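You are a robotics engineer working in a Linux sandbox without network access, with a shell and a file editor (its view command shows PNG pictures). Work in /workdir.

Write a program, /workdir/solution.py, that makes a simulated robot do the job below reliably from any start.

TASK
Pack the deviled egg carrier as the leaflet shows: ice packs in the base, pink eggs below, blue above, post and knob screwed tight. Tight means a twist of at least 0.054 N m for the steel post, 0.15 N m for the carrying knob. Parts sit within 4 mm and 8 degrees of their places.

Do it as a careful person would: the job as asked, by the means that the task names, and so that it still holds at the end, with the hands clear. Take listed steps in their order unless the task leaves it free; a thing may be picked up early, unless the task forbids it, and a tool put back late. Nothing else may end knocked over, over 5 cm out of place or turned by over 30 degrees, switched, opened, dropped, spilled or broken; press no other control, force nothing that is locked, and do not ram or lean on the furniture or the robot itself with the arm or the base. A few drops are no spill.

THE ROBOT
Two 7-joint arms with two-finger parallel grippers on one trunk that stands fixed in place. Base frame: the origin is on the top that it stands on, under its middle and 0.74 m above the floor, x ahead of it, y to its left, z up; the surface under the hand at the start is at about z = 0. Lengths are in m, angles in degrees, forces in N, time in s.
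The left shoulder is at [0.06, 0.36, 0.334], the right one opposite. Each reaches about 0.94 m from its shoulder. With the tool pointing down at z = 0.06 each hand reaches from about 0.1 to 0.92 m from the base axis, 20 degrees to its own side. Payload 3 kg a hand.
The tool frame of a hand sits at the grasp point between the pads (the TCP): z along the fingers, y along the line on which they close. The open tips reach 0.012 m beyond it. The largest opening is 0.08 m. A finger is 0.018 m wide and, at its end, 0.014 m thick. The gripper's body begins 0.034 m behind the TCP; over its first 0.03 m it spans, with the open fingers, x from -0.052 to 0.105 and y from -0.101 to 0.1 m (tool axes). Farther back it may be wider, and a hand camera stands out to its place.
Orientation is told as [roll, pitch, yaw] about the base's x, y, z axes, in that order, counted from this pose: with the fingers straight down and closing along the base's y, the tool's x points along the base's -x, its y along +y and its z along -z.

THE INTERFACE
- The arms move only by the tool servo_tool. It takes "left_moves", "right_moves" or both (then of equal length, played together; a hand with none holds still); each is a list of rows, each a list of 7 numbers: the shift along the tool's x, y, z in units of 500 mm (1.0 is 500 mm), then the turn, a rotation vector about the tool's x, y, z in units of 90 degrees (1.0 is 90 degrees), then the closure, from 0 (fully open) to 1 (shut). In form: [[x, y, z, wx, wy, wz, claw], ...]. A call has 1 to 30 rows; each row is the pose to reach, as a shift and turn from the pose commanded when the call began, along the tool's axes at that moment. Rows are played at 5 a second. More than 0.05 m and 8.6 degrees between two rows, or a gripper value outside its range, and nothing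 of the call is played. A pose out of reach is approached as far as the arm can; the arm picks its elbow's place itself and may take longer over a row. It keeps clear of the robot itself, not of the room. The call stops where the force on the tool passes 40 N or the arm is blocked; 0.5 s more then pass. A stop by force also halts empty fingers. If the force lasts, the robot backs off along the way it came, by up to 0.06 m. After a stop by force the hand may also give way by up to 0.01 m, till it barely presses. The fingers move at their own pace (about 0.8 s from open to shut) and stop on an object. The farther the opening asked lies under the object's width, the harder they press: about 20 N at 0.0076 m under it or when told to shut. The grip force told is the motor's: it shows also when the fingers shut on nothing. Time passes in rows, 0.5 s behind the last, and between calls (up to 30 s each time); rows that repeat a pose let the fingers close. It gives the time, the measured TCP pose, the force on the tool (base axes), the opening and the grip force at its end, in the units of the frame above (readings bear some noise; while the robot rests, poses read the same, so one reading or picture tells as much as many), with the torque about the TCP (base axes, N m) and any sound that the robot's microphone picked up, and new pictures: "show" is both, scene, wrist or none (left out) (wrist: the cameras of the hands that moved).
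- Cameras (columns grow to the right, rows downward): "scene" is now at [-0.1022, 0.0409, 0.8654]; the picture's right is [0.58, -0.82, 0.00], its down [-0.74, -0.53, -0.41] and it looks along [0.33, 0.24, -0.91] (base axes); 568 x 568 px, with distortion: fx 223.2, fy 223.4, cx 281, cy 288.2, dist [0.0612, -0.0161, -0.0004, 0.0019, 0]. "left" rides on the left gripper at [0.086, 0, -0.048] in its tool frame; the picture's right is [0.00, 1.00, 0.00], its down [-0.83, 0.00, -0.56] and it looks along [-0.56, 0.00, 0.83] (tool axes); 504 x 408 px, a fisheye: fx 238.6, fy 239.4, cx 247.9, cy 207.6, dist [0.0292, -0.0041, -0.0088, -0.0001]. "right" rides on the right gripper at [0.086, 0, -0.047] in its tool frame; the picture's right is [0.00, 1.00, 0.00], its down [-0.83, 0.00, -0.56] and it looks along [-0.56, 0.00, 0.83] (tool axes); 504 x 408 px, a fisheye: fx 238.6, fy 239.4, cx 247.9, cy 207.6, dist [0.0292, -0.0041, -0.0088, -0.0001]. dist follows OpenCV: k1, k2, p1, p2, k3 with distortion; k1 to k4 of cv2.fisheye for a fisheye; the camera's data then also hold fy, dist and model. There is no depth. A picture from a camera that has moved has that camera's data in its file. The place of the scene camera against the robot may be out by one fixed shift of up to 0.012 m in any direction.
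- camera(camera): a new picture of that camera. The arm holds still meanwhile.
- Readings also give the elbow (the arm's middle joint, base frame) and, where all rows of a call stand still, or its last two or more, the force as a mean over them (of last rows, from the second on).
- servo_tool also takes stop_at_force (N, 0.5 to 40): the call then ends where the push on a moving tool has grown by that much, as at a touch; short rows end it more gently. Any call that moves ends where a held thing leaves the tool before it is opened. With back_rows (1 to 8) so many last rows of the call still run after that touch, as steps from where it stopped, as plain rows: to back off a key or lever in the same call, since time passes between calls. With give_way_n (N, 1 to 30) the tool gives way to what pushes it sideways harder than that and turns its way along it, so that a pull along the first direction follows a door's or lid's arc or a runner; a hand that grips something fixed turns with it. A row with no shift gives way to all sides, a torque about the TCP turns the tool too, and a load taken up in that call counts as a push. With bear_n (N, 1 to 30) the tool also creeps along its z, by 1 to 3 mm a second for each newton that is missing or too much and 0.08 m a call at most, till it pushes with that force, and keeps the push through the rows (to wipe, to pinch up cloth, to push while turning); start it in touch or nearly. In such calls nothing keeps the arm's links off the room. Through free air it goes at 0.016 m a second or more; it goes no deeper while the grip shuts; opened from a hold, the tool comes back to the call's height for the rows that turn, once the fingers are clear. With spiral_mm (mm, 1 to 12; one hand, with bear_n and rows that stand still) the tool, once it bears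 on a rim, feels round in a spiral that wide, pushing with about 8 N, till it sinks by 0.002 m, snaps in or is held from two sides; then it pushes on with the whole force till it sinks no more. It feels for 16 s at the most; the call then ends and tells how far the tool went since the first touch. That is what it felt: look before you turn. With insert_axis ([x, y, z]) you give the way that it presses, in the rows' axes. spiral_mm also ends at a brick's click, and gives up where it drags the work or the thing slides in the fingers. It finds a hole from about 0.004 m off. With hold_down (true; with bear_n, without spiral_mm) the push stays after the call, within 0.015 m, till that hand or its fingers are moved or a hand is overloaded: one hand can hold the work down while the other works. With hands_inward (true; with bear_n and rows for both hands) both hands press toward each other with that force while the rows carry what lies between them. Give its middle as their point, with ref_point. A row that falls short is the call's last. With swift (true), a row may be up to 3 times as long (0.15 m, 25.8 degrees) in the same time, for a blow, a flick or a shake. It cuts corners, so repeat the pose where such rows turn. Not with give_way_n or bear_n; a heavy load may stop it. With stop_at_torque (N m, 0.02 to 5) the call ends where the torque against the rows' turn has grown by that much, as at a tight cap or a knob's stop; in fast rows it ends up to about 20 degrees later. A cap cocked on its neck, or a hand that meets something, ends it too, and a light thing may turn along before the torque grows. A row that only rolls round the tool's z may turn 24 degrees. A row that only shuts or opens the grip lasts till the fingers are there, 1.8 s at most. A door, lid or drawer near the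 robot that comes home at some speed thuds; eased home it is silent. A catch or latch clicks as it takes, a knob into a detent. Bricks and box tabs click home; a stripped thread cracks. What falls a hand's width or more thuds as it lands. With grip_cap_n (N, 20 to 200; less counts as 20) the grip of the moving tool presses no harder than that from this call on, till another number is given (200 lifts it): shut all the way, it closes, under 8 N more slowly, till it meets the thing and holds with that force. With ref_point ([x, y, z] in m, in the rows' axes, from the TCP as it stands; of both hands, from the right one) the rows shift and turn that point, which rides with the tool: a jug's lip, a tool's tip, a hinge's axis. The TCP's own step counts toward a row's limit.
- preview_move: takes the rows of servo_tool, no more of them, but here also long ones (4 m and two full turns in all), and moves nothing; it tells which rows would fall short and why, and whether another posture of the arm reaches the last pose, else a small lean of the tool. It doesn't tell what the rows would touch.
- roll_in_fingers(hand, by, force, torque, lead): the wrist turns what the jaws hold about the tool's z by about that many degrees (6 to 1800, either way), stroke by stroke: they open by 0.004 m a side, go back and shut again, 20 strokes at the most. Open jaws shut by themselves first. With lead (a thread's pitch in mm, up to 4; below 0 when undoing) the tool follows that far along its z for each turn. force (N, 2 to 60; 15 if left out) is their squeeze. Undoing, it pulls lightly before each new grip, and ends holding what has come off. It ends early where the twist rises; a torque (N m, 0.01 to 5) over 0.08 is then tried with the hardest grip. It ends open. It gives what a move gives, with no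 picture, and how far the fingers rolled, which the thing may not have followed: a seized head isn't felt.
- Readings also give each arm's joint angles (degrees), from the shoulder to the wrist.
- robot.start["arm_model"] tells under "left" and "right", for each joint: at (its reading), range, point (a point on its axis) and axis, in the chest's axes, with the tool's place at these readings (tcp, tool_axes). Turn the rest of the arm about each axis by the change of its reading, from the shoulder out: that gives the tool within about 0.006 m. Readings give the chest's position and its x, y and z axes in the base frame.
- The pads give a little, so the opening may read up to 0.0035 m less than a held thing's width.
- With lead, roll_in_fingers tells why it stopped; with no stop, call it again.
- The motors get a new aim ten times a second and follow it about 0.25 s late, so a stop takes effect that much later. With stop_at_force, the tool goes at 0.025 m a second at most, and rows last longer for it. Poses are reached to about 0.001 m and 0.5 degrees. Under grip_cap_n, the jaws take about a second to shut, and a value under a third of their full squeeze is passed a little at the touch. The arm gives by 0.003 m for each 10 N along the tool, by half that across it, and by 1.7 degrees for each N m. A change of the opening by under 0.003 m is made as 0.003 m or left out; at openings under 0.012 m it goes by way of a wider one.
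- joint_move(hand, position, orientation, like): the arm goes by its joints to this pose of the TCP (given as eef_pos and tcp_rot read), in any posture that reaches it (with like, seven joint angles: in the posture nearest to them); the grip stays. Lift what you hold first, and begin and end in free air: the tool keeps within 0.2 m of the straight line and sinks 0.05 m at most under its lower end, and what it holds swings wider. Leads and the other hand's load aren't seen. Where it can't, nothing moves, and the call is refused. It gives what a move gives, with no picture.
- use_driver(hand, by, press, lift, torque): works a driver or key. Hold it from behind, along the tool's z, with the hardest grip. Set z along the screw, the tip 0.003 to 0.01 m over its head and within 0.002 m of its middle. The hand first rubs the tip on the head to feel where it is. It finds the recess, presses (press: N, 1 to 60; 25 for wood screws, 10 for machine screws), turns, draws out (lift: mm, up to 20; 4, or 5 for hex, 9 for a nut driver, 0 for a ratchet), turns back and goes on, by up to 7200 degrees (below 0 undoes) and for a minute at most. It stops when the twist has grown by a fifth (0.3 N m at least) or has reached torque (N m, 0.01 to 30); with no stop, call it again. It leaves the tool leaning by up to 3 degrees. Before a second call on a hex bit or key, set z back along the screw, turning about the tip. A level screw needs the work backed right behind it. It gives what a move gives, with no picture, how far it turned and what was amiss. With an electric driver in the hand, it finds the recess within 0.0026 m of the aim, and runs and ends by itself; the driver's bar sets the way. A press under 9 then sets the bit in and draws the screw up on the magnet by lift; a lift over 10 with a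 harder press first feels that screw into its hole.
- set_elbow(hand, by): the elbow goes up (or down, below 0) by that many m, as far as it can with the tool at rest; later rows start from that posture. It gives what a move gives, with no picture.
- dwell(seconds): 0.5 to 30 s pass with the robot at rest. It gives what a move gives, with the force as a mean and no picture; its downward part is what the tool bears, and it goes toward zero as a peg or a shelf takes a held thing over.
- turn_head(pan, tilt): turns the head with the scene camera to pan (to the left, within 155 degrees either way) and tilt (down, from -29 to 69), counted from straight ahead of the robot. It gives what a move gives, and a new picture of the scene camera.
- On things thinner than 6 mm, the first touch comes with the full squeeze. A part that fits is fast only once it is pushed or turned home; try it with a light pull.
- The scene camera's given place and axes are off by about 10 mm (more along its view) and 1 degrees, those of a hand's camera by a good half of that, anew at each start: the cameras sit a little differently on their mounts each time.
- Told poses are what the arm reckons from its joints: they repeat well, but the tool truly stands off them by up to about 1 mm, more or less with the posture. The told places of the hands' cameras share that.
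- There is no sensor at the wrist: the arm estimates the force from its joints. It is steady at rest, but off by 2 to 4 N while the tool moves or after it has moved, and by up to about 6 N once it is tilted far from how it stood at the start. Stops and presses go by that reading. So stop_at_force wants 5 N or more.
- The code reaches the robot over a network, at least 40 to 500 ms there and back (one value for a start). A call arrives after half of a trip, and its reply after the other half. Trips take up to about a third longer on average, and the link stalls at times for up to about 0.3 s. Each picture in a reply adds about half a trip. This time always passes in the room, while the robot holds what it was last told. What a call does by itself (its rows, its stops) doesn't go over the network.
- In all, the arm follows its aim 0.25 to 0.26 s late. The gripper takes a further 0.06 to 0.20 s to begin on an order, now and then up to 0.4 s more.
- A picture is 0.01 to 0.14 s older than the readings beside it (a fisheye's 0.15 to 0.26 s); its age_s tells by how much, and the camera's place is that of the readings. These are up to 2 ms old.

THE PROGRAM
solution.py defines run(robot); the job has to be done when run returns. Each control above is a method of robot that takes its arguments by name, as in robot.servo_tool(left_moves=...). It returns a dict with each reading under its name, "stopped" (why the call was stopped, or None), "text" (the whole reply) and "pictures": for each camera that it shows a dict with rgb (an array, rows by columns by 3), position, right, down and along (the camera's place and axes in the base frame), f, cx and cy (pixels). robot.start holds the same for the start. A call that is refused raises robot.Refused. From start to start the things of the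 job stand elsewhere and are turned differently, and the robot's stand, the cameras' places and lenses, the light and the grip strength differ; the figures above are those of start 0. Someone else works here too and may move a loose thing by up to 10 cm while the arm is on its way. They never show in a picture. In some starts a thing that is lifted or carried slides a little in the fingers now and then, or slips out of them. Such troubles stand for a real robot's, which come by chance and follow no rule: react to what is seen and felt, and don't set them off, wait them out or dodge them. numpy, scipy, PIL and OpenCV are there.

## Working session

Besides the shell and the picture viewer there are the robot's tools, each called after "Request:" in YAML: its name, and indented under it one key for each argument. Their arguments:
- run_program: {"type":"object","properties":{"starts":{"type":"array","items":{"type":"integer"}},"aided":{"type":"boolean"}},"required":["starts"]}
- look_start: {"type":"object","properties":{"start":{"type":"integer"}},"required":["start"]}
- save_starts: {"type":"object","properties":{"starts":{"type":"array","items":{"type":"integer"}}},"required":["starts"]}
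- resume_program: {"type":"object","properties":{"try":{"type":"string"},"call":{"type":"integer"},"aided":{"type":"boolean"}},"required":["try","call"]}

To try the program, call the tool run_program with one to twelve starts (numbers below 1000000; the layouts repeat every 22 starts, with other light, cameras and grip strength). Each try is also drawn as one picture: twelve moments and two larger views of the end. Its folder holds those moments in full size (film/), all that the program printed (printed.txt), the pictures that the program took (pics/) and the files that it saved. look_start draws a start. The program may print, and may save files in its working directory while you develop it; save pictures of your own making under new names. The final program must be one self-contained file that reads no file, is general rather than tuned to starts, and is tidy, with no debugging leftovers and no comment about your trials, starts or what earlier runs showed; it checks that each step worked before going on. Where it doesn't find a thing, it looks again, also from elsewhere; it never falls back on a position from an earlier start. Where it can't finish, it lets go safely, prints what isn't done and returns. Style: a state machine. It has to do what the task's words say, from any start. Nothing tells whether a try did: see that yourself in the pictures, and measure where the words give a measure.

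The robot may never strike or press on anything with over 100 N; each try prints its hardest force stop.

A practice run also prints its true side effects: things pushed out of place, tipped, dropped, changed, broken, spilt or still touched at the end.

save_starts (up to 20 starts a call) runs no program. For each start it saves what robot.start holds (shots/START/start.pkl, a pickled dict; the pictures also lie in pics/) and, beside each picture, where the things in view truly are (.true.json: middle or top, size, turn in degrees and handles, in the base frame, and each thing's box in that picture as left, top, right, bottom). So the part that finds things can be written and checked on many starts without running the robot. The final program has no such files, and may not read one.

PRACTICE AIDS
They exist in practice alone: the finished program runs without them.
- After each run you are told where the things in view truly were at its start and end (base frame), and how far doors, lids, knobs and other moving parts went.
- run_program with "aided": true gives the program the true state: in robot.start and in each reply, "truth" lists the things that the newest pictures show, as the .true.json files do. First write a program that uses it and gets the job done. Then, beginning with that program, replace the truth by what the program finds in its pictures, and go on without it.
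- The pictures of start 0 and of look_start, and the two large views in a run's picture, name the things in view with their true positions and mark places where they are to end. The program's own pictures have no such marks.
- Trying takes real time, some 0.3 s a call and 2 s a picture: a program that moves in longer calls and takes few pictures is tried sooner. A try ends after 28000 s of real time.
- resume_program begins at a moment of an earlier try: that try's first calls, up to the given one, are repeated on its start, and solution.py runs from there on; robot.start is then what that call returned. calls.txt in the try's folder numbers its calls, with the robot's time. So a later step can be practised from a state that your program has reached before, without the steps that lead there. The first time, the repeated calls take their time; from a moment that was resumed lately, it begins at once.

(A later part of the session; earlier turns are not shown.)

View /workdir/runs/044_start2/film.png

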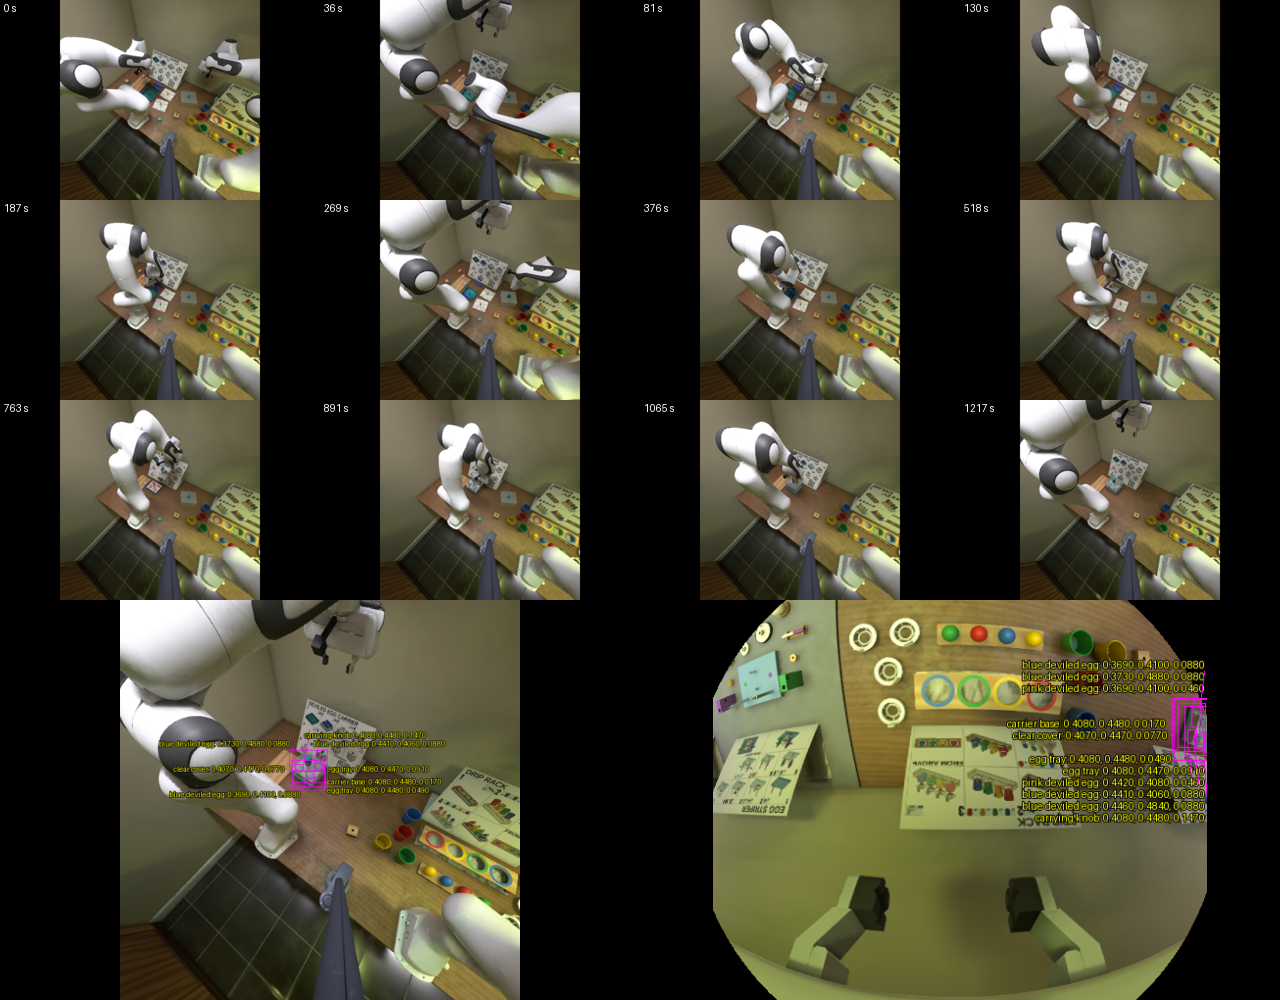

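```bash
cd /workdir && cat src/c_view.py src/d_parts.py src/e_find.py
```

```text
# ---------------------------------------------------------------------------------------------------------------------
# Pictures
# ---------------------------------------------------------------------------------------------------------------------

# Each material's range of tints, as log(red / green) and log(blue / green) counted from the table's wood.
TINTS = {'wood': ((.02, .06), (-.1, -.38)), 'white': ((-.27, .37), (-.24, .2)), 'teal': ((-.62, .35), (-2.5, .2)),
         'navy': ((-.68, .95), (-1., 1.2)), 'blue': ((-.48, .48), (-.68, .68)), 'pink': ((.04, .47), (.3, .56)),
         'yolk': ((-.07, -.6), (0, -1.5)), 'red': ((.6, -.1), (2., .2)), 'green': ((-.7, -.4), (-1.8, -.5))}


class Camera:
    """What is learnt about one camera: how it truly sits on its mount, and how it renders the table's wood."""

    def __init__(self):
        self.fix = np.zeros(6)
        self.wood = None


class View:
    """One picture with its geometry. Pixels that show the robot itself or the lens's border are masked out."""

    def __init__(self, picture, camera, robot_balls):
        self.camera = camera
        self.rgb = np.asarray(picture['rgb'])
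        self.told_place = np.array(picture['position'], float)
        axes = np.array([picture['right'], picture['down'], picture['along']], float).T
        self.told_axes = Rotation.from_matrix(axes).as_matrix()
        self.focal = np.array([picture['f'], picture['fy']])
        self.centre = np.array([picture['cx'], picture['cy']])
        self.dist = np.array(picture['dist'], float)
        self.fisheye = picture['model'] == 'fisheye'
        self.aim()
        self.clear = self.clear_pixels(robot_balls)
        red, green, blue = cv2.split(np.log(cv2.GaussianBlur(self.rgb.astype(np.float32), (0, 0), .7) + 3))
        self.tint = np.dstack([red - green, blue - green, (red + green + blue) / 3])
        self.looks = {'pale': 3 * self.tint[..., 2], 'dark': -2 * self.tint[..., 2]}

    @cached_property
    def shares(self):
        """For each material, how likely each pixel is to show it."""
        tints, weights = self.tint[..., :2] - self.camera.wood[:2].astype(np.float32), []
        for start, end in np.float32(list(TINTS.values())):
            along = ((tints - start) @ (end - start) / ((end - start) ** 2).sum()).clip(0, 1)
            miss = ((tints - start - along[..., None] * (end - start)) ** 2).sum(-1)
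            weights.append(1 / (miss + .003) ** 2)
        return dict(zip(TINTS, np.uint8(255 * (weights / np.sum(weights, 0)))))

    def likeness(self, look):
        """An image that is about 1 higher on surfaces of that look than beside them."""
        if look == 'cool':
            return ((np.float32(self.camera.wood[0] - .06) - self.tint[..., 0]) / .2).clip(0, 1)
        if look not in self.looks:
            self.looks[look] = sum(self.shares[name] / np.float32(255) for name in look.split())
        return self.looks[look]

    def aim(self):
        self.place = self.told_place + self.told_axes @ self.camera.fix[:3]
        self.axes = self.told_axes @ cv2.Rodrigues(self.camera.fix[3:])[0]

    def project(self, points):
        seen, k = (points - self.place) @ self.axes, self.dist
        if self.fisheye:
            radius = np.hypot(seen[..., 0], seen[..., 1]) + 1e-12
            angle = np.arctan2(radius, seen[..., 2])
            bent = angle * np.polyval([*k[3::-1], 1], np.minimum(angle, 1.3) ** 2)
            return seen[..., :2] * (bent / radius)[..., None] * self.focal + self.centre
        flat = seen[..., :2] / np.maximum(seen[..., 2:], 1e-3)
        square = (flat ** 2).sum(-1, keepdims=True)
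        bent = flat * np.polyval([k[4], k[1], k[0], 1], np.minimum(square, 3.5))
        return (bent + 2 * flat * (flat @ k[[3, 2]])[..., None] + square * k[[3, 2]]) * self.focal + self.centre

    def sight(self, pixels):
        """Directions of a hand camera's pixels, in the camera's own axes."""
        flat = (pixels - self.centre) / self.focal
        bent = np.linalg.norm(flat, axis=-1, keepdims=True) + 1e-12
        angle = bent
        for _ in range(6):
            angle = bent / np.polyval([*self.dist[3::-1], 1], angle ** 2)
        return np.concatenate([flat * np.sin(angle) / bent, np.cos(angle)], -1)

    def clear_pixels(self, robot_balls):
        clear = np.full(self.rgb.shape[:2], 0 if self.fisheye else 1, np.uint8)
        if self.fisheye:
            cv2.circle(clear, tuple(int(v) for v in self.centre), int(1.08 * self.focal[0]), 1, -1)
            clear[int(self.centre[1] + .58 * self.focal[1]):] = 0
        clear[:2] = clear[-2:] = clear[:, :2] = clear[:, -2:] = 0
        turns = np.linspace(0, 2 * np.pi, 12, endpoint=False)
        for *middle, radius in robot_balls:
            way = np.array(middle) - self.place
            if way @ self.axes[:, 2] > radius / 2 and np.linalg.norm(way) > 1.5 * radius:
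                across = np.linalg.svd(way[None])[2][1:]
                rim = middle + 1.1 * radius * np.column_stack([np.cos(turns), np.sin(turns)]) @ across
                cv2.fillPoly(clear, [self.project(rim).clip(-3000, 3000).round().astype(np.int32)], 0)
        return clear

    def sample(self, image, points, pixels=None):
        """An image's values where points are seen, and whether they are in clear view."""
        pixels = self.project(points) if pixels is None else pixels
        grid = pixels.reshape(len(pixels), -1, 2).clip(-9, 3000).astype(np.float32)
        values = cv2.remap(image, grid, None, cv2.INTER_LINEAR).reshape(pixels.shape[:-1] + image.shape[2:])
        return values, cv2.remap(self.clear, grid, None, cv2.INTER_NEAREST).reshape(pixels.shape[:-1]) > 0


def table_grid(xs, ys, height=0.):
    return np.stack([*np.meshgrid(xs, ys, indexing='ij'), np.full((len(xs), len(ys)), height)], -1)


def learn_wood(views):
    """Notes for each camera the tint of the table, which is the reddest of the large surfaces that it sees."""
    grid = table_grid(np.arange(.05, .7, .01), np.arange(-.4, .9, .01))
    for camera in {view.camera for view in views}:
        samples = [view.sample(view.tint, grid) for view in views if view.camera is camera]
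        tints = np.vstack([tint[seen] for tint, seen in samples] + [np.zeros((1, 3))])
        low, high = np.percentile(tints[:, 0], (65, 90))
        camera.wood = np.median(tints[(tints[:, 0] >= low) & (tints[:, 0] <= high)], 0)


def find_walls(views):
    """The x of the back wall and the y of the left wall: the lines at which the table's wood ends. None if unseen."""
    lines = np.arange(0, 1.1, .003), np.arange(-.6, 1.4, .003)
    support = [np.zeros(len(line)) for line in lines]
    for view in views:
        tint, seen = view.sample(view.tint, table_grid(*lines))
        red = cv2.blur(tint[..., 0] - view.camera.wood[0], (3, 3))
        for axis in (0, 1):
            inner, outer = np.roll(red, 3, axis), np.roll(red, -3, axis)
            wood = seen & (np.abs(red) < .09)
            ends = np.roll(wood, 3, axis) & np.roll(wood, 8, axis) & np.roll(seen, -3, axis) & (inner - outer > .08)
            beyond = np.roll(wood, -12, axis)
            support[axis] += ((inner - outer).clip(0, .2) / .2 * ends - 2 * beyond).sum(1 - axis)
    support = [np.convolve(counts, np.ones(3) / 3, 'same') for counts in support]
    if min(counts.max() for counts in support) < 12:
        return None
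    return np.array([line[np.argmax(counts)] for line, counts in zip(lines, support)])


# ---------------------------------------------------------------------------------------------------------------------
# The things on the table. Each has its origin in the middle of its underside, with x along its length.
# ---------------------------------------------------------------------------------------------------------------------

def slab(half_x, half_y, corner, *heights):
    """The corner points of a rounded rectangle, at each of some heights."""
    turns = np.radians([quarter + part for quarter in range(0, 360, 90) for part in np.linspace(.1, 89.9, 7)])
    ring = np.column_stack([np.cos(turns), np.sin(turns)])
    ring = ring * corner + np.sign(ring) * (half_x - corner, half_y - corner)
    return np.vstack([np.column_stack([ring, np.full(len(ring), height)]) for height in heights])


def drum(radius, *heights):
    return slab(radius, radius, radius, *heights)


@dataclass(frozen=True, eq=False)
class Kind:
    name: str
    tiers: tuple     # what it fills, as boxes: half length, half width, top, corner radius
    outlines: tuple  # how it looks, as convex pieces: points, look, roughness
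    mark: tuple      # how it shows from above: height, half length, half width, corner radius, band width, look
    turns: int = 2   # how often it is the same in a full turn; 0 if it is round


def egg_kind(colour, look):
    white = [drum(share, height) * (.027, .0205, 1) for share, height in ((.45, 0), (.75, .006), (.97, .013), (1, .017))]
    yolk = [drum(1, .018, .022) * (.0145, .0125, 1), drum(.008, .029)]
    return Kind(f'{colour} egg', ((.027, .0205, .018, .02), (.014, .013, .031, .013)),
                ((np.vstack(white), look, 0), (np.vstack(yolk), 'yolk wood', .0015)),
                (.021, .024, .024, .024, .011, colour))


BASE = Kind('base', ((.075, .067, .034, .005),),
            ((np.vstack([slab(.0737, .0659, .0055, 0), slab(.0747, .0666, .0055, .034)]), 'cool', 0),),
            (.017, .075, .067, .005, .03, 'teal blue'))
PACK = Kind('ice pack', ((.057, .015, .02, .004),),
            ((np.vstack([slab(.0528, .0108, .001, 0), slab(.0566, .0146, .0047, .004, .0185),
                         slab(.0551, .0131, .003, .02)]), 'navy blue', 0),), (.012, .057, .016, .004, .02, 'navy'))
TRAY = Kind('tray', ((.071, .063, .009, .005), (.011, .011, .042, .011)),
            ((slab(.0706, .0626, .0047, 0, .004), 'white', 0), (drum(.0065, .0425), 'dark', 0)),
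            (.003, .071, .063, .005, .03, 'white'))
PINK, BLUE = egg_kind('pink', 'pink'), egg_kind('blue', 'blue teal')
POST = Kind('post', ((.006, .006, .123, .006),), ((drum(.006, .008, .109), 'dark', 0),), (), 0)
COVER = Kind('cover', ((.079, .071, .093, .004), (.017, .017, .107, .017)),
             ((drum(.0168, .0925, .1075), 'teal blue', 0), (slab(.0777, .0698, .0046, 0, .092), 'white', .0008)),
             (.1, .018, .018, .018, .02, 'teal'))
KNOB = Kind('knob', ((.019, .019, .033, .019),),
            ((np.vstack([drum(.0183, .019, .03), drum(.0163, .033)]), 'teal blue', .0008),),
            (.025, .02, .02, .02, .02, 'teal'), 0)
BLOCK = Kind('block', ((.025, .025, .034, .001),), ((slab(.025, .025, .001, .034), 'pale', 0),),
             (.034, .025, .025, .001, .017, 'pale'), 4)
BOARD = Kind('board', ((.135, .075, .01, .012),), ((slab(.135, .075, .012, .01), 'pale', .001),),
             (.01, .135, .075, .012, .03, 'pale'))
EGGS = (PINK, BLUE)


def boxes_of(kind, frame):
    """The boxes that a thing fills, grown by as much as its tilt needs."""
    lean = np.sin(np.radians(tilt_of(frame))) if frame[2, 2] > 0 else 1.
    return [box(shifted(frame, frame[:3, 2] * top / 2), half_x + lean * top / 2, half_y + lean * top / 2,
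                frame[2, 3] + top * frame[2, 2].clip(0) + lean * half_y, corner)
            for half_x, half_y, top, corner in kind.tiers]


# ---------------------------------------------------------------------------------------------------------------------
# Finding things in pictures
# ---------------------------------------------------------------------------------------------------------------------

CELL = .003
EDGE_WEIGHT = .5
BARE = .55
STAND_WIDTH = .42
STAND_SLOPE = 1.4
CLUTTER_HEIGHT = .08

# How far a pose may be off: metres along the thing's x, y, z and radians about them.
FLAT = np.array([.02, .02, .0005, 1e-4, 1e-4, .5])
FREE = np.array([.02, .02, .01, .3, .3, .5])


def outline(view, points, count=64):
    """Points spread round the outline of a convex piece as a view sees it, and the outward direction in the picture."""
    ways = points - view.place
    axes = np.linalg.svd(ways.mean(0)[None])[2]
    seen = ways @ axes.T
    flat = seen[:, 1:] / np.abs(seen[:, :1]).clip(1e-3)
    ring = cv2.convexHull(np.float32(flat * 1000), returnPoints=False)[:, 0]
    corners = points[np.append(ring, ring[0])]
    unit = (corners - view.place) / np.linalg.norm(corners - view.place, axis=1, keepdims=True)
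    run = np.append(0, np.cumsum(np.linalg.norm(np.diff(unit, axis=0), axis=1))) * view.focal[0]
    stops = np.linspace(0, run[-1], int(np.clip(run[-1] / 3, 10, count)), endpoint=False)
    behind, here, ahead = (np.column_stack([np.interp(stops + by, run[:-1], column, period=run[-1])
                                            for column in corners[:-1].T]) for by in (-1, 0, 1))
    along = view.project(ahead) - view.project(behind)
    outward = along[:, ::-1] * (1, -1) / np.linalg.norm(along, axis=1, keepdims=True).clip(1e-9)
    return here, outward * np.sign((outward * (view.project(here) - view.project(points.mean(0)))).sum())


def edges(view, image, points, outward, reach):
    """Across each outline point, the offset in pixels at which a look ends (NaN if nowhere), and if it is in view."""
    offsets = np.arange(-reach - 3, reach + 3.1, .5)
    pixels = view.project(points)[:, None] + offsets[:, None] * outward[:, None]
    values, seen = view.sample(image, None, pixels)
    seen = seen[:, np.abs(offsets) < 3.1].all(1)
    drop = np.minimum(values[:, :-12], values[:, 3:-9]) - np.maximum(values[:, 9:-3], values[:, 12:])
    slope = values[:, 5:-7] - values[:, 7:-5]
    best = np.argmax((drop.clip(None, .8) + .5 * slope.clip(0, 1)) * np.exp(-.5 * (offsets[6:-6] / reach) ** 2), axis=1)
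    rows = np.arange(len(points))
    colours = view.sample(view.rgb, None, pixels)[0].astype(float)
    change = np.linalg.norm(colours[:, 2:] - colours[:, :-2], axis=-1)
    window = best[:, None] + np.arange(1, 10)
    weights = change[rows[:, None], window] ** 3 + 1e-9
    found = (offsets[window + 1] * weights).sum(1) / weights.sum(1)
    return np.where(seen & (drop[rows, best] > .3), found, np.nan), seen


def nudged(frame, by):
    step = np.eye(4)
    step[:3, :3], step[:3, 3] = cv2.Rodrigues(by[3:])[0], by[:3]
    return frame @ step


def marks_of(pieces, frame, views, reach, hidden=None):
    """The edges that lie near a thing's outlines, view by view; and how many outline points are in view."""
    marks, in_view = [], 0
    for view, (corners, look, roughness) in itertools.product(views, pieces):
        points, outward = outline(view, carried(frame, corners))
        offsets, seen = edges(view, view.likeness(look), points, outward, reach)
        if hidden is not None:
            seen &= ~hidden(view, points)
        used = seen & ~np.isnan(offsets)
        in_view += int(seen.sum())
        slack = np.hypot(1, roughness * view.focal[0] / np.linalg.norm(points.mean(0) - view.place))
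        aims, outward = ((view.project(points) * outward).sum(1) + offsets) / slack, outward / slack
        marks.append((view, carried(np.linalg.inv(frame), points[used]), outward[used], aims[used]))
    return marks, in_view


def misses(marks, frame):
    """By how many pixels a thing's outlines miss those edges if it has a given pose."""
    return np.concatenate([(view.project(carried(frame, own)) * outward).sum(1) - aims
                           for view, own, outward, aims in marks] + [[]])


def fit(pieces, guess, views, doubt, reaches=(8, 5, 3, 2), hidden=None):
    """Moves a guessed pose till its outlines lie on the edges in the pictures.

    Gives the pose, the share of the outline in view that agrees with it, and how many outline points were in view.
    """
    by = np.zeros(6)
    for reach in reaches:
        marks, in_view = marks_of(pieces, nudged(guess, by), views, reach, hidden)
        miss = misses(marks, nudged(guess, by))
        slopes = np.column_stack([(misses(marks, nudged(guess, by + step)) - miss) / 1e-5 for step in np.eye(6) * 1e-5])
        step = np.zeros(6)
        for tolerance in np.geomspace(reach, reach / 4, 5):
            weighted = slopes.T / (1 + ((miss + slopes @ step) / tolerance) ** 2) ** 2 / 4
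            step = -np.linalg.solve(weighted @ slopes + np.diag(doubt ** -2), weighted @ miss + by / doubt ** 2)
        by = by + step
    frame = nudged(guess, by)
    return frame, float((np.abs(misses(marks, frame)) < 1.2).sum() / max(in_view, 1)), in_view


def shared_details(views):
    """For details that two views show: the numbers of both views, and the sight lines in their cameras' axes."""
    sift = cv2.SIFT_create(nfeatures=1200, contrastThreshold=.012, enable_precise_upscale=True)
    details, pairs = [], []
    for view in views:
        grey = cv2.normalize(view.tint[..., 2].clip(2.5, None), None, 0, 255, cv2.NORM_MINMAX, cv2.CV_8U)
        points, codes = sift.detectAndCompute(grey, cv2.erode(view.clear, np.ones((7, 7))))
        details.append((view.sight(cv2.KeyPoint_convert(points)), codes, np.array([point.size for point in points])))
    for a, b in itertools.combinations(range(len(views)), 2):
        for best, second in cv2.BFMatcher().knnMatch(details[a][1], details[b][1], k=2):
            if best.distance < .75 * second.distance and details[a][2][best.queryIdx] < 9:
                pairs.append((a, b, *details[a][0][best.queryIdx], *details[b][0][best.trainIdx]))
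    return np.array(pairs).reshape(-1, 8)


def calibrate(views, pairs, things=()):
    """Finds how the hand cameras truly sit: so that the sight lines to shared details meet.

    That leaves their height open. It is settled by things that stand on the table, whose places are refined as well.
    """
    cameras = list({view.camera: None for view in views})
    a, b = pairs[:, :2].T.astype(int)

    def unpacked(values):
        fixes, slips = values[:6 * len(cameras)].reshape(-1, 6), values[6 * len(cameras):].reshape(-1, 3)
        for view in views:
            view.camera.fix = fixes[cameras.index(view.camera)]
            view.aim()
        return [level(thing.frame, 0.) @ pose(x, y, 0, 1000 * turn) for thing, (x, y, turn) in zip(things, slips)]

    def all_misses(values):
        frames = unpacked(values)
        places, axes = np.array([view.place for view in views]), np.array([view.axes for view in views])
        first, second = np.einsum('nij,nj->ni', axes[a], pairs[:, 2:5]), np.einsum('nij,nj->ni', axes[b], pairs[:, 5:])
        span = places[b] - places[a]
        scale = np.sqrt((np.cross(first, span) ** 2 + np.cross(second, span) ** 2).sum(1) + 1e-12)
        return np.concatenate([(np.cross(first, second) * span).sum(1) / scale * views[0].focal[0], values * 10]
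                              + [EDGE_WEIGHT * misses(each, frame) for each, frame in zip(marks, frames)])

    values = np.concatenate([camera.fix for camera in cameras] + [np.zeros(3 * len(things))])
    for tolerance in (1, .5, .3) if things else (4, 2, 1, .5, .3):
        marks = [marks_of(thing.kind.outlines[:1], frame, views_of(views, frame, 12), 1.5 + 2 * tolerance)[0]
                 for thing, frame in zip(things, unpacked(values))]
        values = least_squares(all_misses, values, loss='cauchy', f_scale=tolerance, x_scale=.01, ftol=1e-4).x
    for thing, frame in zip(things, unpacked(values)):
        thing.frame = frame


def views_of(views, frame, count=6):
    """The nearest views that have a place in clear sight."""
    point = frame[None, :3, 3] + (0, 0, .01)
    views = [view for view in views if view.sample(view.clear, point)[1][0]]
    return sorted(views, key=lambda view: np.linalg.norm(view.place - point))[:count]


def from_above(views, look, xs, ys, height):
    """How like a look each cell of a level plane is, as a mean over the views; and whether any view sees it."""
    grid = table_grid(xs, ys, height)
    total, weight = np.zeros((2, len(xs), len(ys)), np.float32)
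    for view in views:
        values, seen = view.sample(view.likeness(look), grid)
        if look == 'pale':
            on_wood = seen * view.sample(view.likeness('wood yolk'), grid)[0]
            usual = cv2.blur(values * on_wood, (99, 99)) / (cv2.blur(on_wood, (99, 99)) + 1e-6)
            values = ((values - usual) * on_wood).clip(-.5, 1.2)
        nearness = seen * ((view.place[2] - height) / ((grid - view.place) ** 2).sum(-1)) ** 2
        total += values * nearness
        weight += nearness
    return total / (weight + 1e-9), weight > 0


def candidates(kind, views, xs, ys, count, floor=0.):
    """The likeliest poses of a kind of thing that lies at some height, by how well its mark fits the views from above."""
    height, half_x, half_y, corner, band, look = kind.mark
    image, seen = from_above(views, look, xs, ys, floor + height)
    span = np.arange(-(size := int((np.hypot(half_x, half_y) + .02) / CELL)), size + 1) * CELL
    yaws = np.arange(0, 360 / kind.turns, 10 if half_x > .03 else 22.5) if kind.turns and corner < half_x else [0.]
    scores = []
    for yaw in yaws:
        rim = plan_distance(table_grid(span, span), np.array(box(pose(yaw=yaw), half_x, half_y, 0, corner)))[0]
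        inside, around = (rim < 0) & (rim > -band), (rim > .003) & (rim < .016)
        scores.append(cv2.filter2D(image, -1, inside / inside.sum() - around / around.sum()))
    best, score = np.argmax(scores, 0), np.max(scores, 0) * seen
    found = []
    while len(found) < count and score.max() > .22:
        i, j = np.unravel_index(np.argmax(score), score.shape)
        found.append((pose(xs[i], ys[j], floor, yaws[best[i, j]]), score[i, j]))
        cv2.circle(score, (int(j), int(i)), int(max(1.6 * half_y, .03) / CELL), 0, -1)
    return found


def pin_down(kind, guess, views, doubt):
    """A thing's pose from a rough place, with its turn still open; and how well the pictures agree."""
    views = views_of(views, guess)
    if not views:
        return guess, 0.
    round_mark = kind.mark[3] == kind.mark[1]
    yaws = [0] if kind.turns != 2 or kind in (PACK, BOARD) else np.arange(0, 180, 22.5) if round_mark else (0, 90)
    trials = [fit(kind.outlines, guess @ pose(yaw=yaw), views[:4], doubt, (7, 5, 3)) for yaw in yaws]
    return fit(kind.outlines, max(trials, key=lambda trial: trial[1])[0], views, doubt, (5, 3, 2, 2))[:2]


def find(kind, views, xs, ys, count, taken):
    """Up to count things of a kind that lie on the table outside the boxes that are taken, the surest first."""
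    found = []
    for guess, score in candidates(kind, views, xs, ys, count + 8):
        others = np.array(taken + [each for _, frame in found for each in boxes_of(kind, frame)])
        if plan_distance(guess[:3, 3], others)[0].min() > .004:
            frame, agreement = pin_down(kind, guess, views, FREE if kind in EGGS else FLAT)
            if agreement > .45 and apart(frame, guess) < .015:
                found.append((agreement + score, frame))
    return [frame for _, frame in sorted(found, key=lambda each: -each[0])[:count]]


def find_stands(views, walls):
    """The leaflets' sloping stands along the back wall, as wedges."""
    xs, ys = np.arange(walls[0] - .25, walls[0] - .06, CELL), np.arange(-.9, walls[1] - .01, CELL)
    wood = from_above(views, 'wood', xs, ys, 0.)[0]
    covered = np.percentile(wood[xs > walls[0] - .185], 85, axis=0) < BARE
    covered = np.concatenate([[0], cv2.medianBlur(np.uint8(covered)[None], 9)[0], [0]])
    stands = []
    for first, last in np.flatnonzero(np.diff(covered)).reshape(-1, 2):
        if (last - first) * CELL > STAND_WIDTH / 2:
            bare = wood[xs < walls[0] - .13, max(first, last - int(STAND_WIDTH / CELL)):last] > BARE
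            feet = xs[np.argmax(np.cumsum(bare - .3, 0), 0)]
            depth = walls[0] - (np.median(feet[feet > xs[0]]) if (feet > xs[0]).any() else xs[0])
            stands.append(box(pose(walls[0] - depth / 2, ys[last - 3] - STAND_WIDTH / 2), depth / 2,
                              STAND_WIDTH / 2 + .008, STAND_SLOPE * depth / 2, slope=STAND_SLOPE))
    return stands


def find_clutter(views, walls, known):
    """Tiles that cover whatever else stands on the table or is not seen. By the back wall, that may be a stand."""
    xs, ys = np.arange(.09, walls[0] - .04, .01), np.arange(-.7, walls[1] - .03, .01)
    from_known = plan_distance(table_grid(xs, ys)[:, :, None], np.array(known))[0].min(-1)
    filled = (from_above(views, 'wood', xs, ys, 0.)[0] < BARE) & (from_known > .015)
    filled = cv2.morphologyEx(np.uint8(filled), cv2.MORPH_OPEN, np.ones((3, 3)))
    tiles = filled[:len(xs) // 3 * 3, :len(ys) // 3 * 3].reshape(len(xs) // 3, 3, -1, 3).sum((1, 3))
    tops = (STAND_SLOPE * (xs[:, None] - walls[0] + .23) * (from_known > .1)).clip(CLUTTER_HEIGHT)
    return [box(pose(xs[i], ys[j]), .022, .022, tops[i, j], .01) for i, j in np.argwhere(tiles > 1) * 3 + 1]
```

```bash
cd /workdir && cat src/f_rig.py src/g_table.py src/i_steps.py
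```

```text
# ---------------------------------------------------------------------------------------------------------------------
# The robot's controls
# ---------------------------------------------------------------------------------------------------------------------

FULL_OPENING = .08
TOUCH = 7.
LIGHT_GRIP = .35
LEFT_THE_TOOL = 'left the tool'


class Trouble(Exception):
    """A step did not go as planned."""


class Setback(Trouble):
    """Trouble that leaves no doubt about where the things are."""


class Rig:
    """The robot's controls in terms of poses, and its latest readings."""

    def __init__(self, robot):
        self.robot, self.state = robot, dict(robot.start)
        self.cameras = {name: Camera() for name in HANDS + ('scene',)}
        self.asked = {hand: self.opening(hand) for hand in HANDS}
        self.mounts = {}
        for hand in HANDS:
            picture, frame = robot.start['pictures'][hand], np.eye(4)
            frame[:3] = np.array([picture[key] for key in ('right', 'down', 'along', 'position')]).T
            self.mounts[hand] = np.linalg.inv(self.tool(hand)) @ frame

    def call(self, name, **arguments):
        try:
            reply = getattr(self.robot, name)(**arguments)
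        except self.robot.Refused as refusal:
            raise Setback(f'{name} was refused: {refusal}') from refusal
        self.state.update(reply)
        return reply

    def tool(self, hand):
        roll, pitch, yaw = self.state[hand + '_tcp_rot']
        return pose(*self.state[hand + '_eef_pos'], yaw, pitch, roll) @ DOWN

    def joints(self, hand):
        return np.array(self.state[hand + '_joint angles'], float)

    def opening(self, hand):
        return float(self.state[hand + '_gripper_width'])

    def grip_force(self, hand):
        return float(self.state[hand + '_grip_force'])

    def pinching(self, hand):
        """Whether the fingers press on something. A light grip shows only in some of the readings."""
        for _ in range(6):
            if self.grip_force(hand) >= LIGHT_GRIP:
                return self.opening(hand) > .005
            self.call('dwell', seconds=.5)
        return False

    def move(self, hand, name, arguments):
        """Makes a move, and takes it up again if a light grip was mistaken for a lost one. Tells why it was stopped."""
        for _ in range(5):
            stopped = self.call(name, **arguments())['stopped']
            if not (stopped and LEFT_THE_TOOL in stopped and self.pinching(hand)):
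                break
        return stopped

    def view_of(self, name, picture):
        parts = [TRUNK_BALLS]
        for hand in HANDS:
            if hand == name:
                parts += [arm_balls(hand, link_frames(hand, self.joints(hand)), (0, 1, 2, 3)),
                          placed_balls(self.tool(hand), finger_balls(self.opening(hand))) - (0, 0, 0, .005)]
            else:
                parts.append(whole_arm(hand, self.joints(hand)))
        return View(picture, self.cameras[name], np.vstack(parts) + (0, 0, 0, .008))

    def look(self, name):
        return self.view_of(name, self.call('camera', camera=name)['pictures'][name])

    def aim(self, hand, target, heading, lean, distance):
        """The tool pose at which the hand's camera looks at a point."""
        tool = pose(yaw=heading) @ DOWN @ pose(pitch=lean)
        return shifted(tool, target - (tool @ self.mounts[hand] @ (0, 0, distance, 1))[:3])

    def swing(self, hand, goal, splits=3):
        """Goes straight in joint space, in pieces so short that the arm has no cause to seek a way of its own."""
        start = self.joints(hand)
        track = tool_at(hand, np.linspace(start, goal, 13))[:, :3, 3]
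        bow = np.linalg.norm(track - np.linspace(track[0], track[-1], 13), axis=1).max()
        if not splits or (bow < .12 and track[:, 2].min() > track[[0, -1], 2].min() - .03):
            tool = tool_at(hand, goal) @ DOWN
            angles = Rotation.from_matrix(tool[:3, :3]).as_euler('xyz', True)
            try:
                stopped = self.move(hand, 'joint_move', lambda: dict(
                    hand=hand, position=tool[:3, 3].tolist(), orientation=angles.tolist(), like=goal.tolist()))
            except Setback:
                if not splits:
                    raise
            else:
                if stopped:
                    raise Trouble(f'the {hand} arm was stopped on its way: {stopped}')
                return
        self.swing(hand, (start + goal) / 2, splits - 1)
        self.swing(hand, goal, splits - 1)

    def glide(self, hand, tool):
        """Goes a short way through free air, if it can in the posture that the arm has."""
        joints = nearest_posture(hand, tool, self.joints(hand), 45)
        if joints is not None:
            with contextlib.suppress(Setback):
                return self.swing(hand, joints, splits=0)
        self.slide(hand, [tool], stop_at_force=2 * TOUCH)

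    def rows(self, hand, goals, step):
        start = last = self.tool(hand)
        rows = []
        for goal, length in zip(goals, np.broadcast_to(step, len(goals))):
            count = int(max(np.linalg.norm((goal - last)[:3, 3]) / length, turn_between(last, goal) / 7)) + 1
            for move in np.linalg.inv(start) @ between(last, goal, np.arange(1, count + 1) / count):
                turn = Rotation.from_matrix(move[:3, :3]).as_rotvec()
                rows.append([*(move[:3, 3] / .5).tolist(), *(turn * 2 / np.pi).tolist(),
                             1 - self.asked[hand] / FULL_OPENING])
            last = goal
        return rows

    def slide(self, hand, goals, step=.015, **options):
        """Moves the tool straight from pose to pose, in rows of some length. Tells why it was stopped, if it was."""
        return self.move(hand, 'servo_tool', lambda: {hand + '_moves': self.rows(hand, goals, step), **options})

    def set_opening(self, hand, opening, **options):
        self.asked[hand] = float(np.clip(opening, 0, FULL_OPENING))
        self.call('servo_tool', **{hand + '_moves': self.rows(hand, [self.tool(hand)], 1.)}, **options)


# ---------------------------------------------------------------------------------------------------------------------
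# What is known about the table
# ---------------------------------------------------------------------------------------------------------------------

STOCK = {BASE: 1, TRAY: 2, COVER: 1, PACK: 2, KNOB: 1, BOARD: 1, PINK: 4, BLUE: 4, BLOCK: 1}
POST_IN_BLOCK = pose(z=.004)


@dataclass(eq=False)
class Thing:
    kind: Kind
    frame: np.ndarray
    home: bool = False  # whether it is known to sit right, or to be tight


class Table:
    """The walls, the things that lie loose, and the stack: the carrier's base with all that is packed on it."""

    def __init__(self, walls):
        self.walls = walls
        self.stands, self.clutter, self.loose, self.stack = [], [], [], []

    @property
    def base(self):
        return self.stack[0]

    @property
    def top(self):
        return [thing for thing in self.stack if thing.kind in (BASE, TRAY, COVER)][-1]

    def things(self, without=()):
        return [thing for thing in self.loose + self.stack if thing not in without]

    def lying(self, kind):
        return [thing for thing in self.loose if thing.kind is kind]

    def boxes(self, without=()):
        filled = [each for thing in self.things(without) for each in boxes_of(thing.kind, thing.frame)]
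        return self.stands + self.clutter + filled

    def note(self, thing, frame, alone=False):
        """Takes note of a thing's new pose and gives the change. The stack moves as one, or from that part upward."""
        change = frame @ np.linalg.inv(thing.frame)
        for each in self.stack[self.stack.index(thing) * alone:] if thing in self.stack else [thing]:
            each.frame = change @ each.frame
        return change

    def level_at(self, frame):
        """The height of what a small thing stands on: the board or the table."""
        boards = [boxes_of(BOARD, board.frame)[0] for board in self.lying(BOARD)]
        return max([0.] + [each[6] for each in boards if plan_distance(frame[:3, 3], np.array(each))[0] < 0])


def level(frame, height=None):
    return pose(frame[0, 3], frame[1, 3], frame[2, 3] if height is None else height, yaw_of(frame))


def hidden_by(things):
    """A test of which points a view cannot see for the things in front of them."""
    def hidden(view, points):
        lines = points[:, None] + np.linspace(0, 1, 50)[:, None] ** 1.5 * (view.place - points)[:, None]
        out = np.zeros(len(points), bool)
        for thing in things:
            own = carried(np.linalg.inv(thing.frame), lines)
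            if np.linalg.norm(own, axis=-1).min() < .15:
                for half_x, half_y, top, corner in thing.kind.tiers:
                    inside = plan_distance(own, np.array([0, 0, 0, half_x, half_y, corner]))[0] < .002
                    inside &= (own[..., 2] > -.002) & (own[..., 2] < top + .002)
                    out |= inside.any(1) & ~inside[:, 0]
        return out
    return hidden


def sighted(thing, views, table, doubt=FLAT, pivot=SAME, turns=(SAME,)):
    """A thing's pose as some views show it, or None if it is not where it is thought to be, turned in one of some ways.

    The doubt and the turns are counted along the axes of a pivot, which is a pose in the thing's frame.
    """
    back, hidden = np.linalg.inv(pivot), hidden_by(table.things([thing]))
    pieces = [(carried(back, points), look, roughness) for points, look, roughness in thing.kind.outlines]
    trials = [fit(pieces, thing.frame @ pivot @ turn, views, doubt, hidden=hidden) for turn in turns]
    frame, agreement, count = max(trials, key=lambda trial: trial[1])
    return frame @ back if agreement > .35 and count > 10 else None


def find_stack(views, table):
    """Finds the partly packed carrier again by its topmost broad part, where it was or nearby. Tells if it did."""
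    top = table.top
    was, middle = top.frame, top.frame[:3, 3]
    xs, ys = (np.arange(each - .25, each + .25, CELL) for each in middle[:2])
    guesses = [guess @ pose(yaw=yaw) for guess, _ in candidates(top.kind, views, xs, ys, 3, middle[2])
               for yaw in (range(0, 180, 15) if top.kind is COVER else (0,))]
    best, most = was, .35
    for guess in [was] + guesses:
        table.note(top, pose(*guess[:3, 3], yaw_of(was) + wrapped(yaw_of(guess) - yaw_of(was), 180)))
        hidden = hidden_by([thing for thing in table.stack if thing is not top])
        frame, agreement, count = fit(top.kind.outlines, top.frame, views_of(views, guess), FLAT, hidden=hidden)
        if agreement > most and count > 30:
            best, most = frame, agreement + .1 * (guess is was)
    table.note(top, best)
    return best is not was


def find_astray(kind, views, table, floor):
    """Finds a thing that lies on the carrier at about some height without being packed. Tells if it did."""
    xs, ys = (np.arange(each - .09, each + .09, CELL) for each in table.base.frame[:2, 3])
    for guess, _ in candidates(kind, views, xs, ys, 6, floor):
        if not any(thing.kind is kind and np.linalg.norm((thing.frame - guess)[:3, 3]) < .025 for thing in table.things()):
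            frame, agreement = pin_down(kind, guess, views, FREE / 2)
            if agreement > .45 and apart(frame, guess) < .015:
                table.loose.append(Thing(kind, frame))
                return True
    return False


def settled(egg, views, table):
    """An egg's pose, set flat on what it stands on unless it clearly leans."""
    if tilt_of(egg.frame) > 14:
        return egg.frame
    return fit(egg.kind.outlines, level(egg.frame, table.level_at(egg.frame)), views_of(views, egg.frame), FLAT)[0]


def take_stock(views, table):
    """Finds all that is not yet packed, and what else is in the way. Gives the kinds of which some are missing."""
    xs, ys = np.arange(-.05, table.walls[0], CELL), np.arange(-.55, table.walls[1], CELL)
    table.stands, table.clutter, table.loose = find_stands(views, table.walls), [], []
    missing = [BASE] if table.stack and not find_stack(views, table) else []
    post_is_loose = not any(thing.kind is POST for thing in table.stack)
    for kind, count in STOCK.items():
        count -= sum(thing.kind is kind for thing in table.stack)
        taken = ROBOT_FEET + (table.stands if kind is BOARD else table.boxes(table.lying(BOARD)))
        found = [Thing(kind, frame) for frame in find(kind, views, xs, ys, count, taken)] if count else []
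        for egg in found if kind in EGGS else ():
            egg.frame = settled(egg, views, table)
        (table.stack if kind is BASE else table.loose).extend(found)
        if len(found) < count and (kind not in (BOARD, BLOCK) or post_is_loose):
            missing.append(kind)
    if post_is_loose:
        table.loose += [Thing(POST, block.frame @ POST_IN_BLOCK) for block in table.lying(BLOCK)]
    table.clutter = find_clutter(views, table.walls, ROBOT_FEET + table.boxes())
    return missing


# ---------------------------------------------------------------------------------------------------------------------
# The leaflet's steps, and where on the table to do them
# ---------------------------------------------------------------------------------------------------------------------

@dataclass(frozen=True, eq=False)
class Step:
    name: str
    kind: Kind
    guide: int          # the part of the stack, counted from the base, on which its seats are given
    seats: tuple        # the poses on that part at which it may be at home
    drop: np.ndarray    # its pose, from the seat, when it is let go
    rise: float         # from how far above that it is lowered
    slack: float        # how far short of that it may stop and still be let go
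    square: tuple = ()  # the tool's axes that have to be square to its upright


def egg_steps(kind, tray):
    return [Step(kind.name, kind, tray, (pose(x, y, .003),), pose(z=.003), .045, .004)
            for x, y in itertools.product((.039, -.039), (.036, -.036))]


LOWER_TRAY, UPPER_TRAY, LID = 3, 9, 14
PACK_STEP = Step('ice pack', PACK, 0, (pose(0, .034, .006), pose(0, -.034, .006, 180)),
                 pose(0, .0018, .0039, roll=15), .05, .007, (1,))
STEPS = [PACK_STEP, PACK_STEP,
         Step('lower tray', TRAY, 0, (pose(z=.028),), SAME, .045, .009),
         *egg_steps(PINK, LOWER_TRAY),
         Step('post', POST, LOWER_TRAY, (pose(z=-.008),), pose(z=.004), .062, .005),
         Step('upper tray', TRAY, 0, (pose(z=.07),), pose(z=.002), .09, .064),
         *egg_steps(BLUE, UPPER_TRAY),
         Step('cover', COVER, 0, (pose(z=.024),), SAME, .135, .013),
         Step('knob', KNOB, LID, (pose(z=.107),), pose(z=.008), .035, .005, (0, 1))]


TOLERANCE = .004
# How far a part may be from its seat: sideways, in height, turned and tilted. Ice packs are pressed home later,
# and the upper tray is turned square later.
LEEWAY = {PACK: (.012, .016, 10, 30), TRAY: (TOLERANCE, TOLERANCE, 180, 4), COVER: (TOLERANCE, TOLERANCE, 8, 4),
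          PINK: (TOLERANCE, TOLERANCE, 8, 8), BLUE: (TOLERANCE, TOLERANCE, 8, 8)}


def next_step(table):
    return STEPS[len(table.stack) - 1] if 0 < len(table.stack) <= len(STEPS) else None


def free_seats(step, table):
    seats = [table.stack[step.guide].frame @ seat for seat in step.seats]
    return [seat for seat in seats if not any(thing.kind is PACK is step.kind and apart(thing.frame, seat) < .02 for thing in table.stack)]


def nearest_seat(thing, step, table):
    return min(free_seats(step, table), key=lambda seat: apart(seat, thing.frame))


def astray(thing, table):
    return apart(thing.frame, table.base.frame) < .07


def sits(thing, step, table, strict):
    """Whether a thing lies on its seat; if strict, with a quarter of the leeway to spare."""
    off = np.linalg.inv(nearest_seat(thing, step, table)) @ thing.frame
    errors = np.hypot(*off[:2, 3]), abs(off[2, 3]), abs(wrapped(yaw_of(off), 180)), tilt_of(off)
    return thing.kind in LEEWAY and bool(np.all(errors < np.multiply(LEEWAY[thing.kind], .75 if strict else 1)))


def goal_of(step, table):
    frames = [seat @ step.drop @ turn for seat in free_seats(step, table) for turn in like_turns(step.kind)]
    return Goal(frames, step.rise, table.stack[:1] if step.kind is PACK else (), step.square)


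def room_at(frames, boxes):
    """How far the carrier would stand from any of some boxes, at each of some poses."""
    points = carried(frames, table_grid(np.linspace(-.079, .079, 9), np.linspace(-.071, .071, 9)).reshape(-1, 3))
    return plan_distance(points[:, :, None], np.array(boxes))[0].min((1, 2))


def work_places(table):
    """Poses at which the arms can pack the carrier with the tool upright, once small things are cleared; best first."""
    base = table.base.frame
    places = table_grid(np.arange(.15, table.walls[0] - .25, .01), np.arange(-.2, table.walls[1] - .2, .01)).reshape(-1, 3)
    places = np.vstack([base[:3, 3], places[np.linalg.norm(places - base[:3, 3], axis=1) < .25]])
    frames = np.tile(pose(yaw=90 * round(yaw_of(base) / 90)), (len(places), 1, 1))
    frames[0], frames[1:, :3, 3] = base, places[1:]
    uneasy = np.array([unease(hand, places) for hand in HANDS])
    costs = np.linalg.norm(places - places[0], axis=1) + 40 * uneasy.min(0)
    costs[1:] += 1
    near = [each for each in table.clutter if np.hypot(*(each[:2] - base[:2, 3])) < .4]
    room = room_at(frames, ROBOT_FEET + table.stands + near)
    costs[room < np.where(np.arange(len(room)), .035, .025)] = np.inf
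    for thing in table.loose:
        room = room_at(frames, boxes_of(thing.kind, thing.frame))
        room[0] += .02
        if thing.kind in SMALL_PARTS:
            costs += (room < .006) * (3. if thing.kind is TRAY else .7) + 10 * (.025 - room).clip(0, .019)
        else:
            costs[room < (.004 if thing.kind is BOARD else .05)] = np.inf
        far = np.array([[np.linalg.norm((thing.frame[:3, 3] - SHOULDER[hand])[:2]) > .74] for hand in HANDS])
        costs += .5 * np.maximum(far, (uneasy / .06).clip(0, 1)).min(0)
    return [frames[i] for i in np.argsort(costs)[:30] if costs[i] < np.inf]


def making_room(planner, joints):
    """The next move that gets the base to a good place to work at, or None if there is nothing to gain.

    Things that lie on that place, or that the packed carrier would shut in, are set aside first.
    """
    table = planner.table
    for place in work_places(table)[::6]:
        room, moved = [carrier_box(place)], apart(place, table.base.frame) > 0
        for thing in [thing for thing in table.loose if thing.kind in SMALL_PARTS]:
            gap = room_at(place[None], boxes_of(thing.kind, thing.frame))[0]
            in_the_way = moved and gap < .006
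            if in_the_way or (gap < .06 and easiest(planner.takes(thing, room))[1] > 3):
                plan = planner.setting_aside(thing, place, joints)
                if plan:
                    return plan
                if in_the_way:
                    break
        else:
            if not moved:
                return None
            plan = planner.direct(table.base, Goal([place, place @ HALF_TURN], .045), planner.takes(table.base), joints)
            if plan:
                return plan
    return None


def next_move(planner, joints):
    """The next move of the job, and the step that it completes, if any."""
    table = planner.table
    step = next_step(table)
    strays = [thing for thing in table.lying(step.kind) if astray(thing, table)]
    goal = goal_of(step, table)
    plan = making_room(planner, joints) if len(table.stack) == LOWER_TRAY and not strays else None
    plan = plan or planner.toward(strays or table.lying(step.kind), goal, joints)
    if not plan and step.kind is PACK:
        plan = making_room(planner, joints)
    return plan, step if plan and plan.goal is goal else None
```

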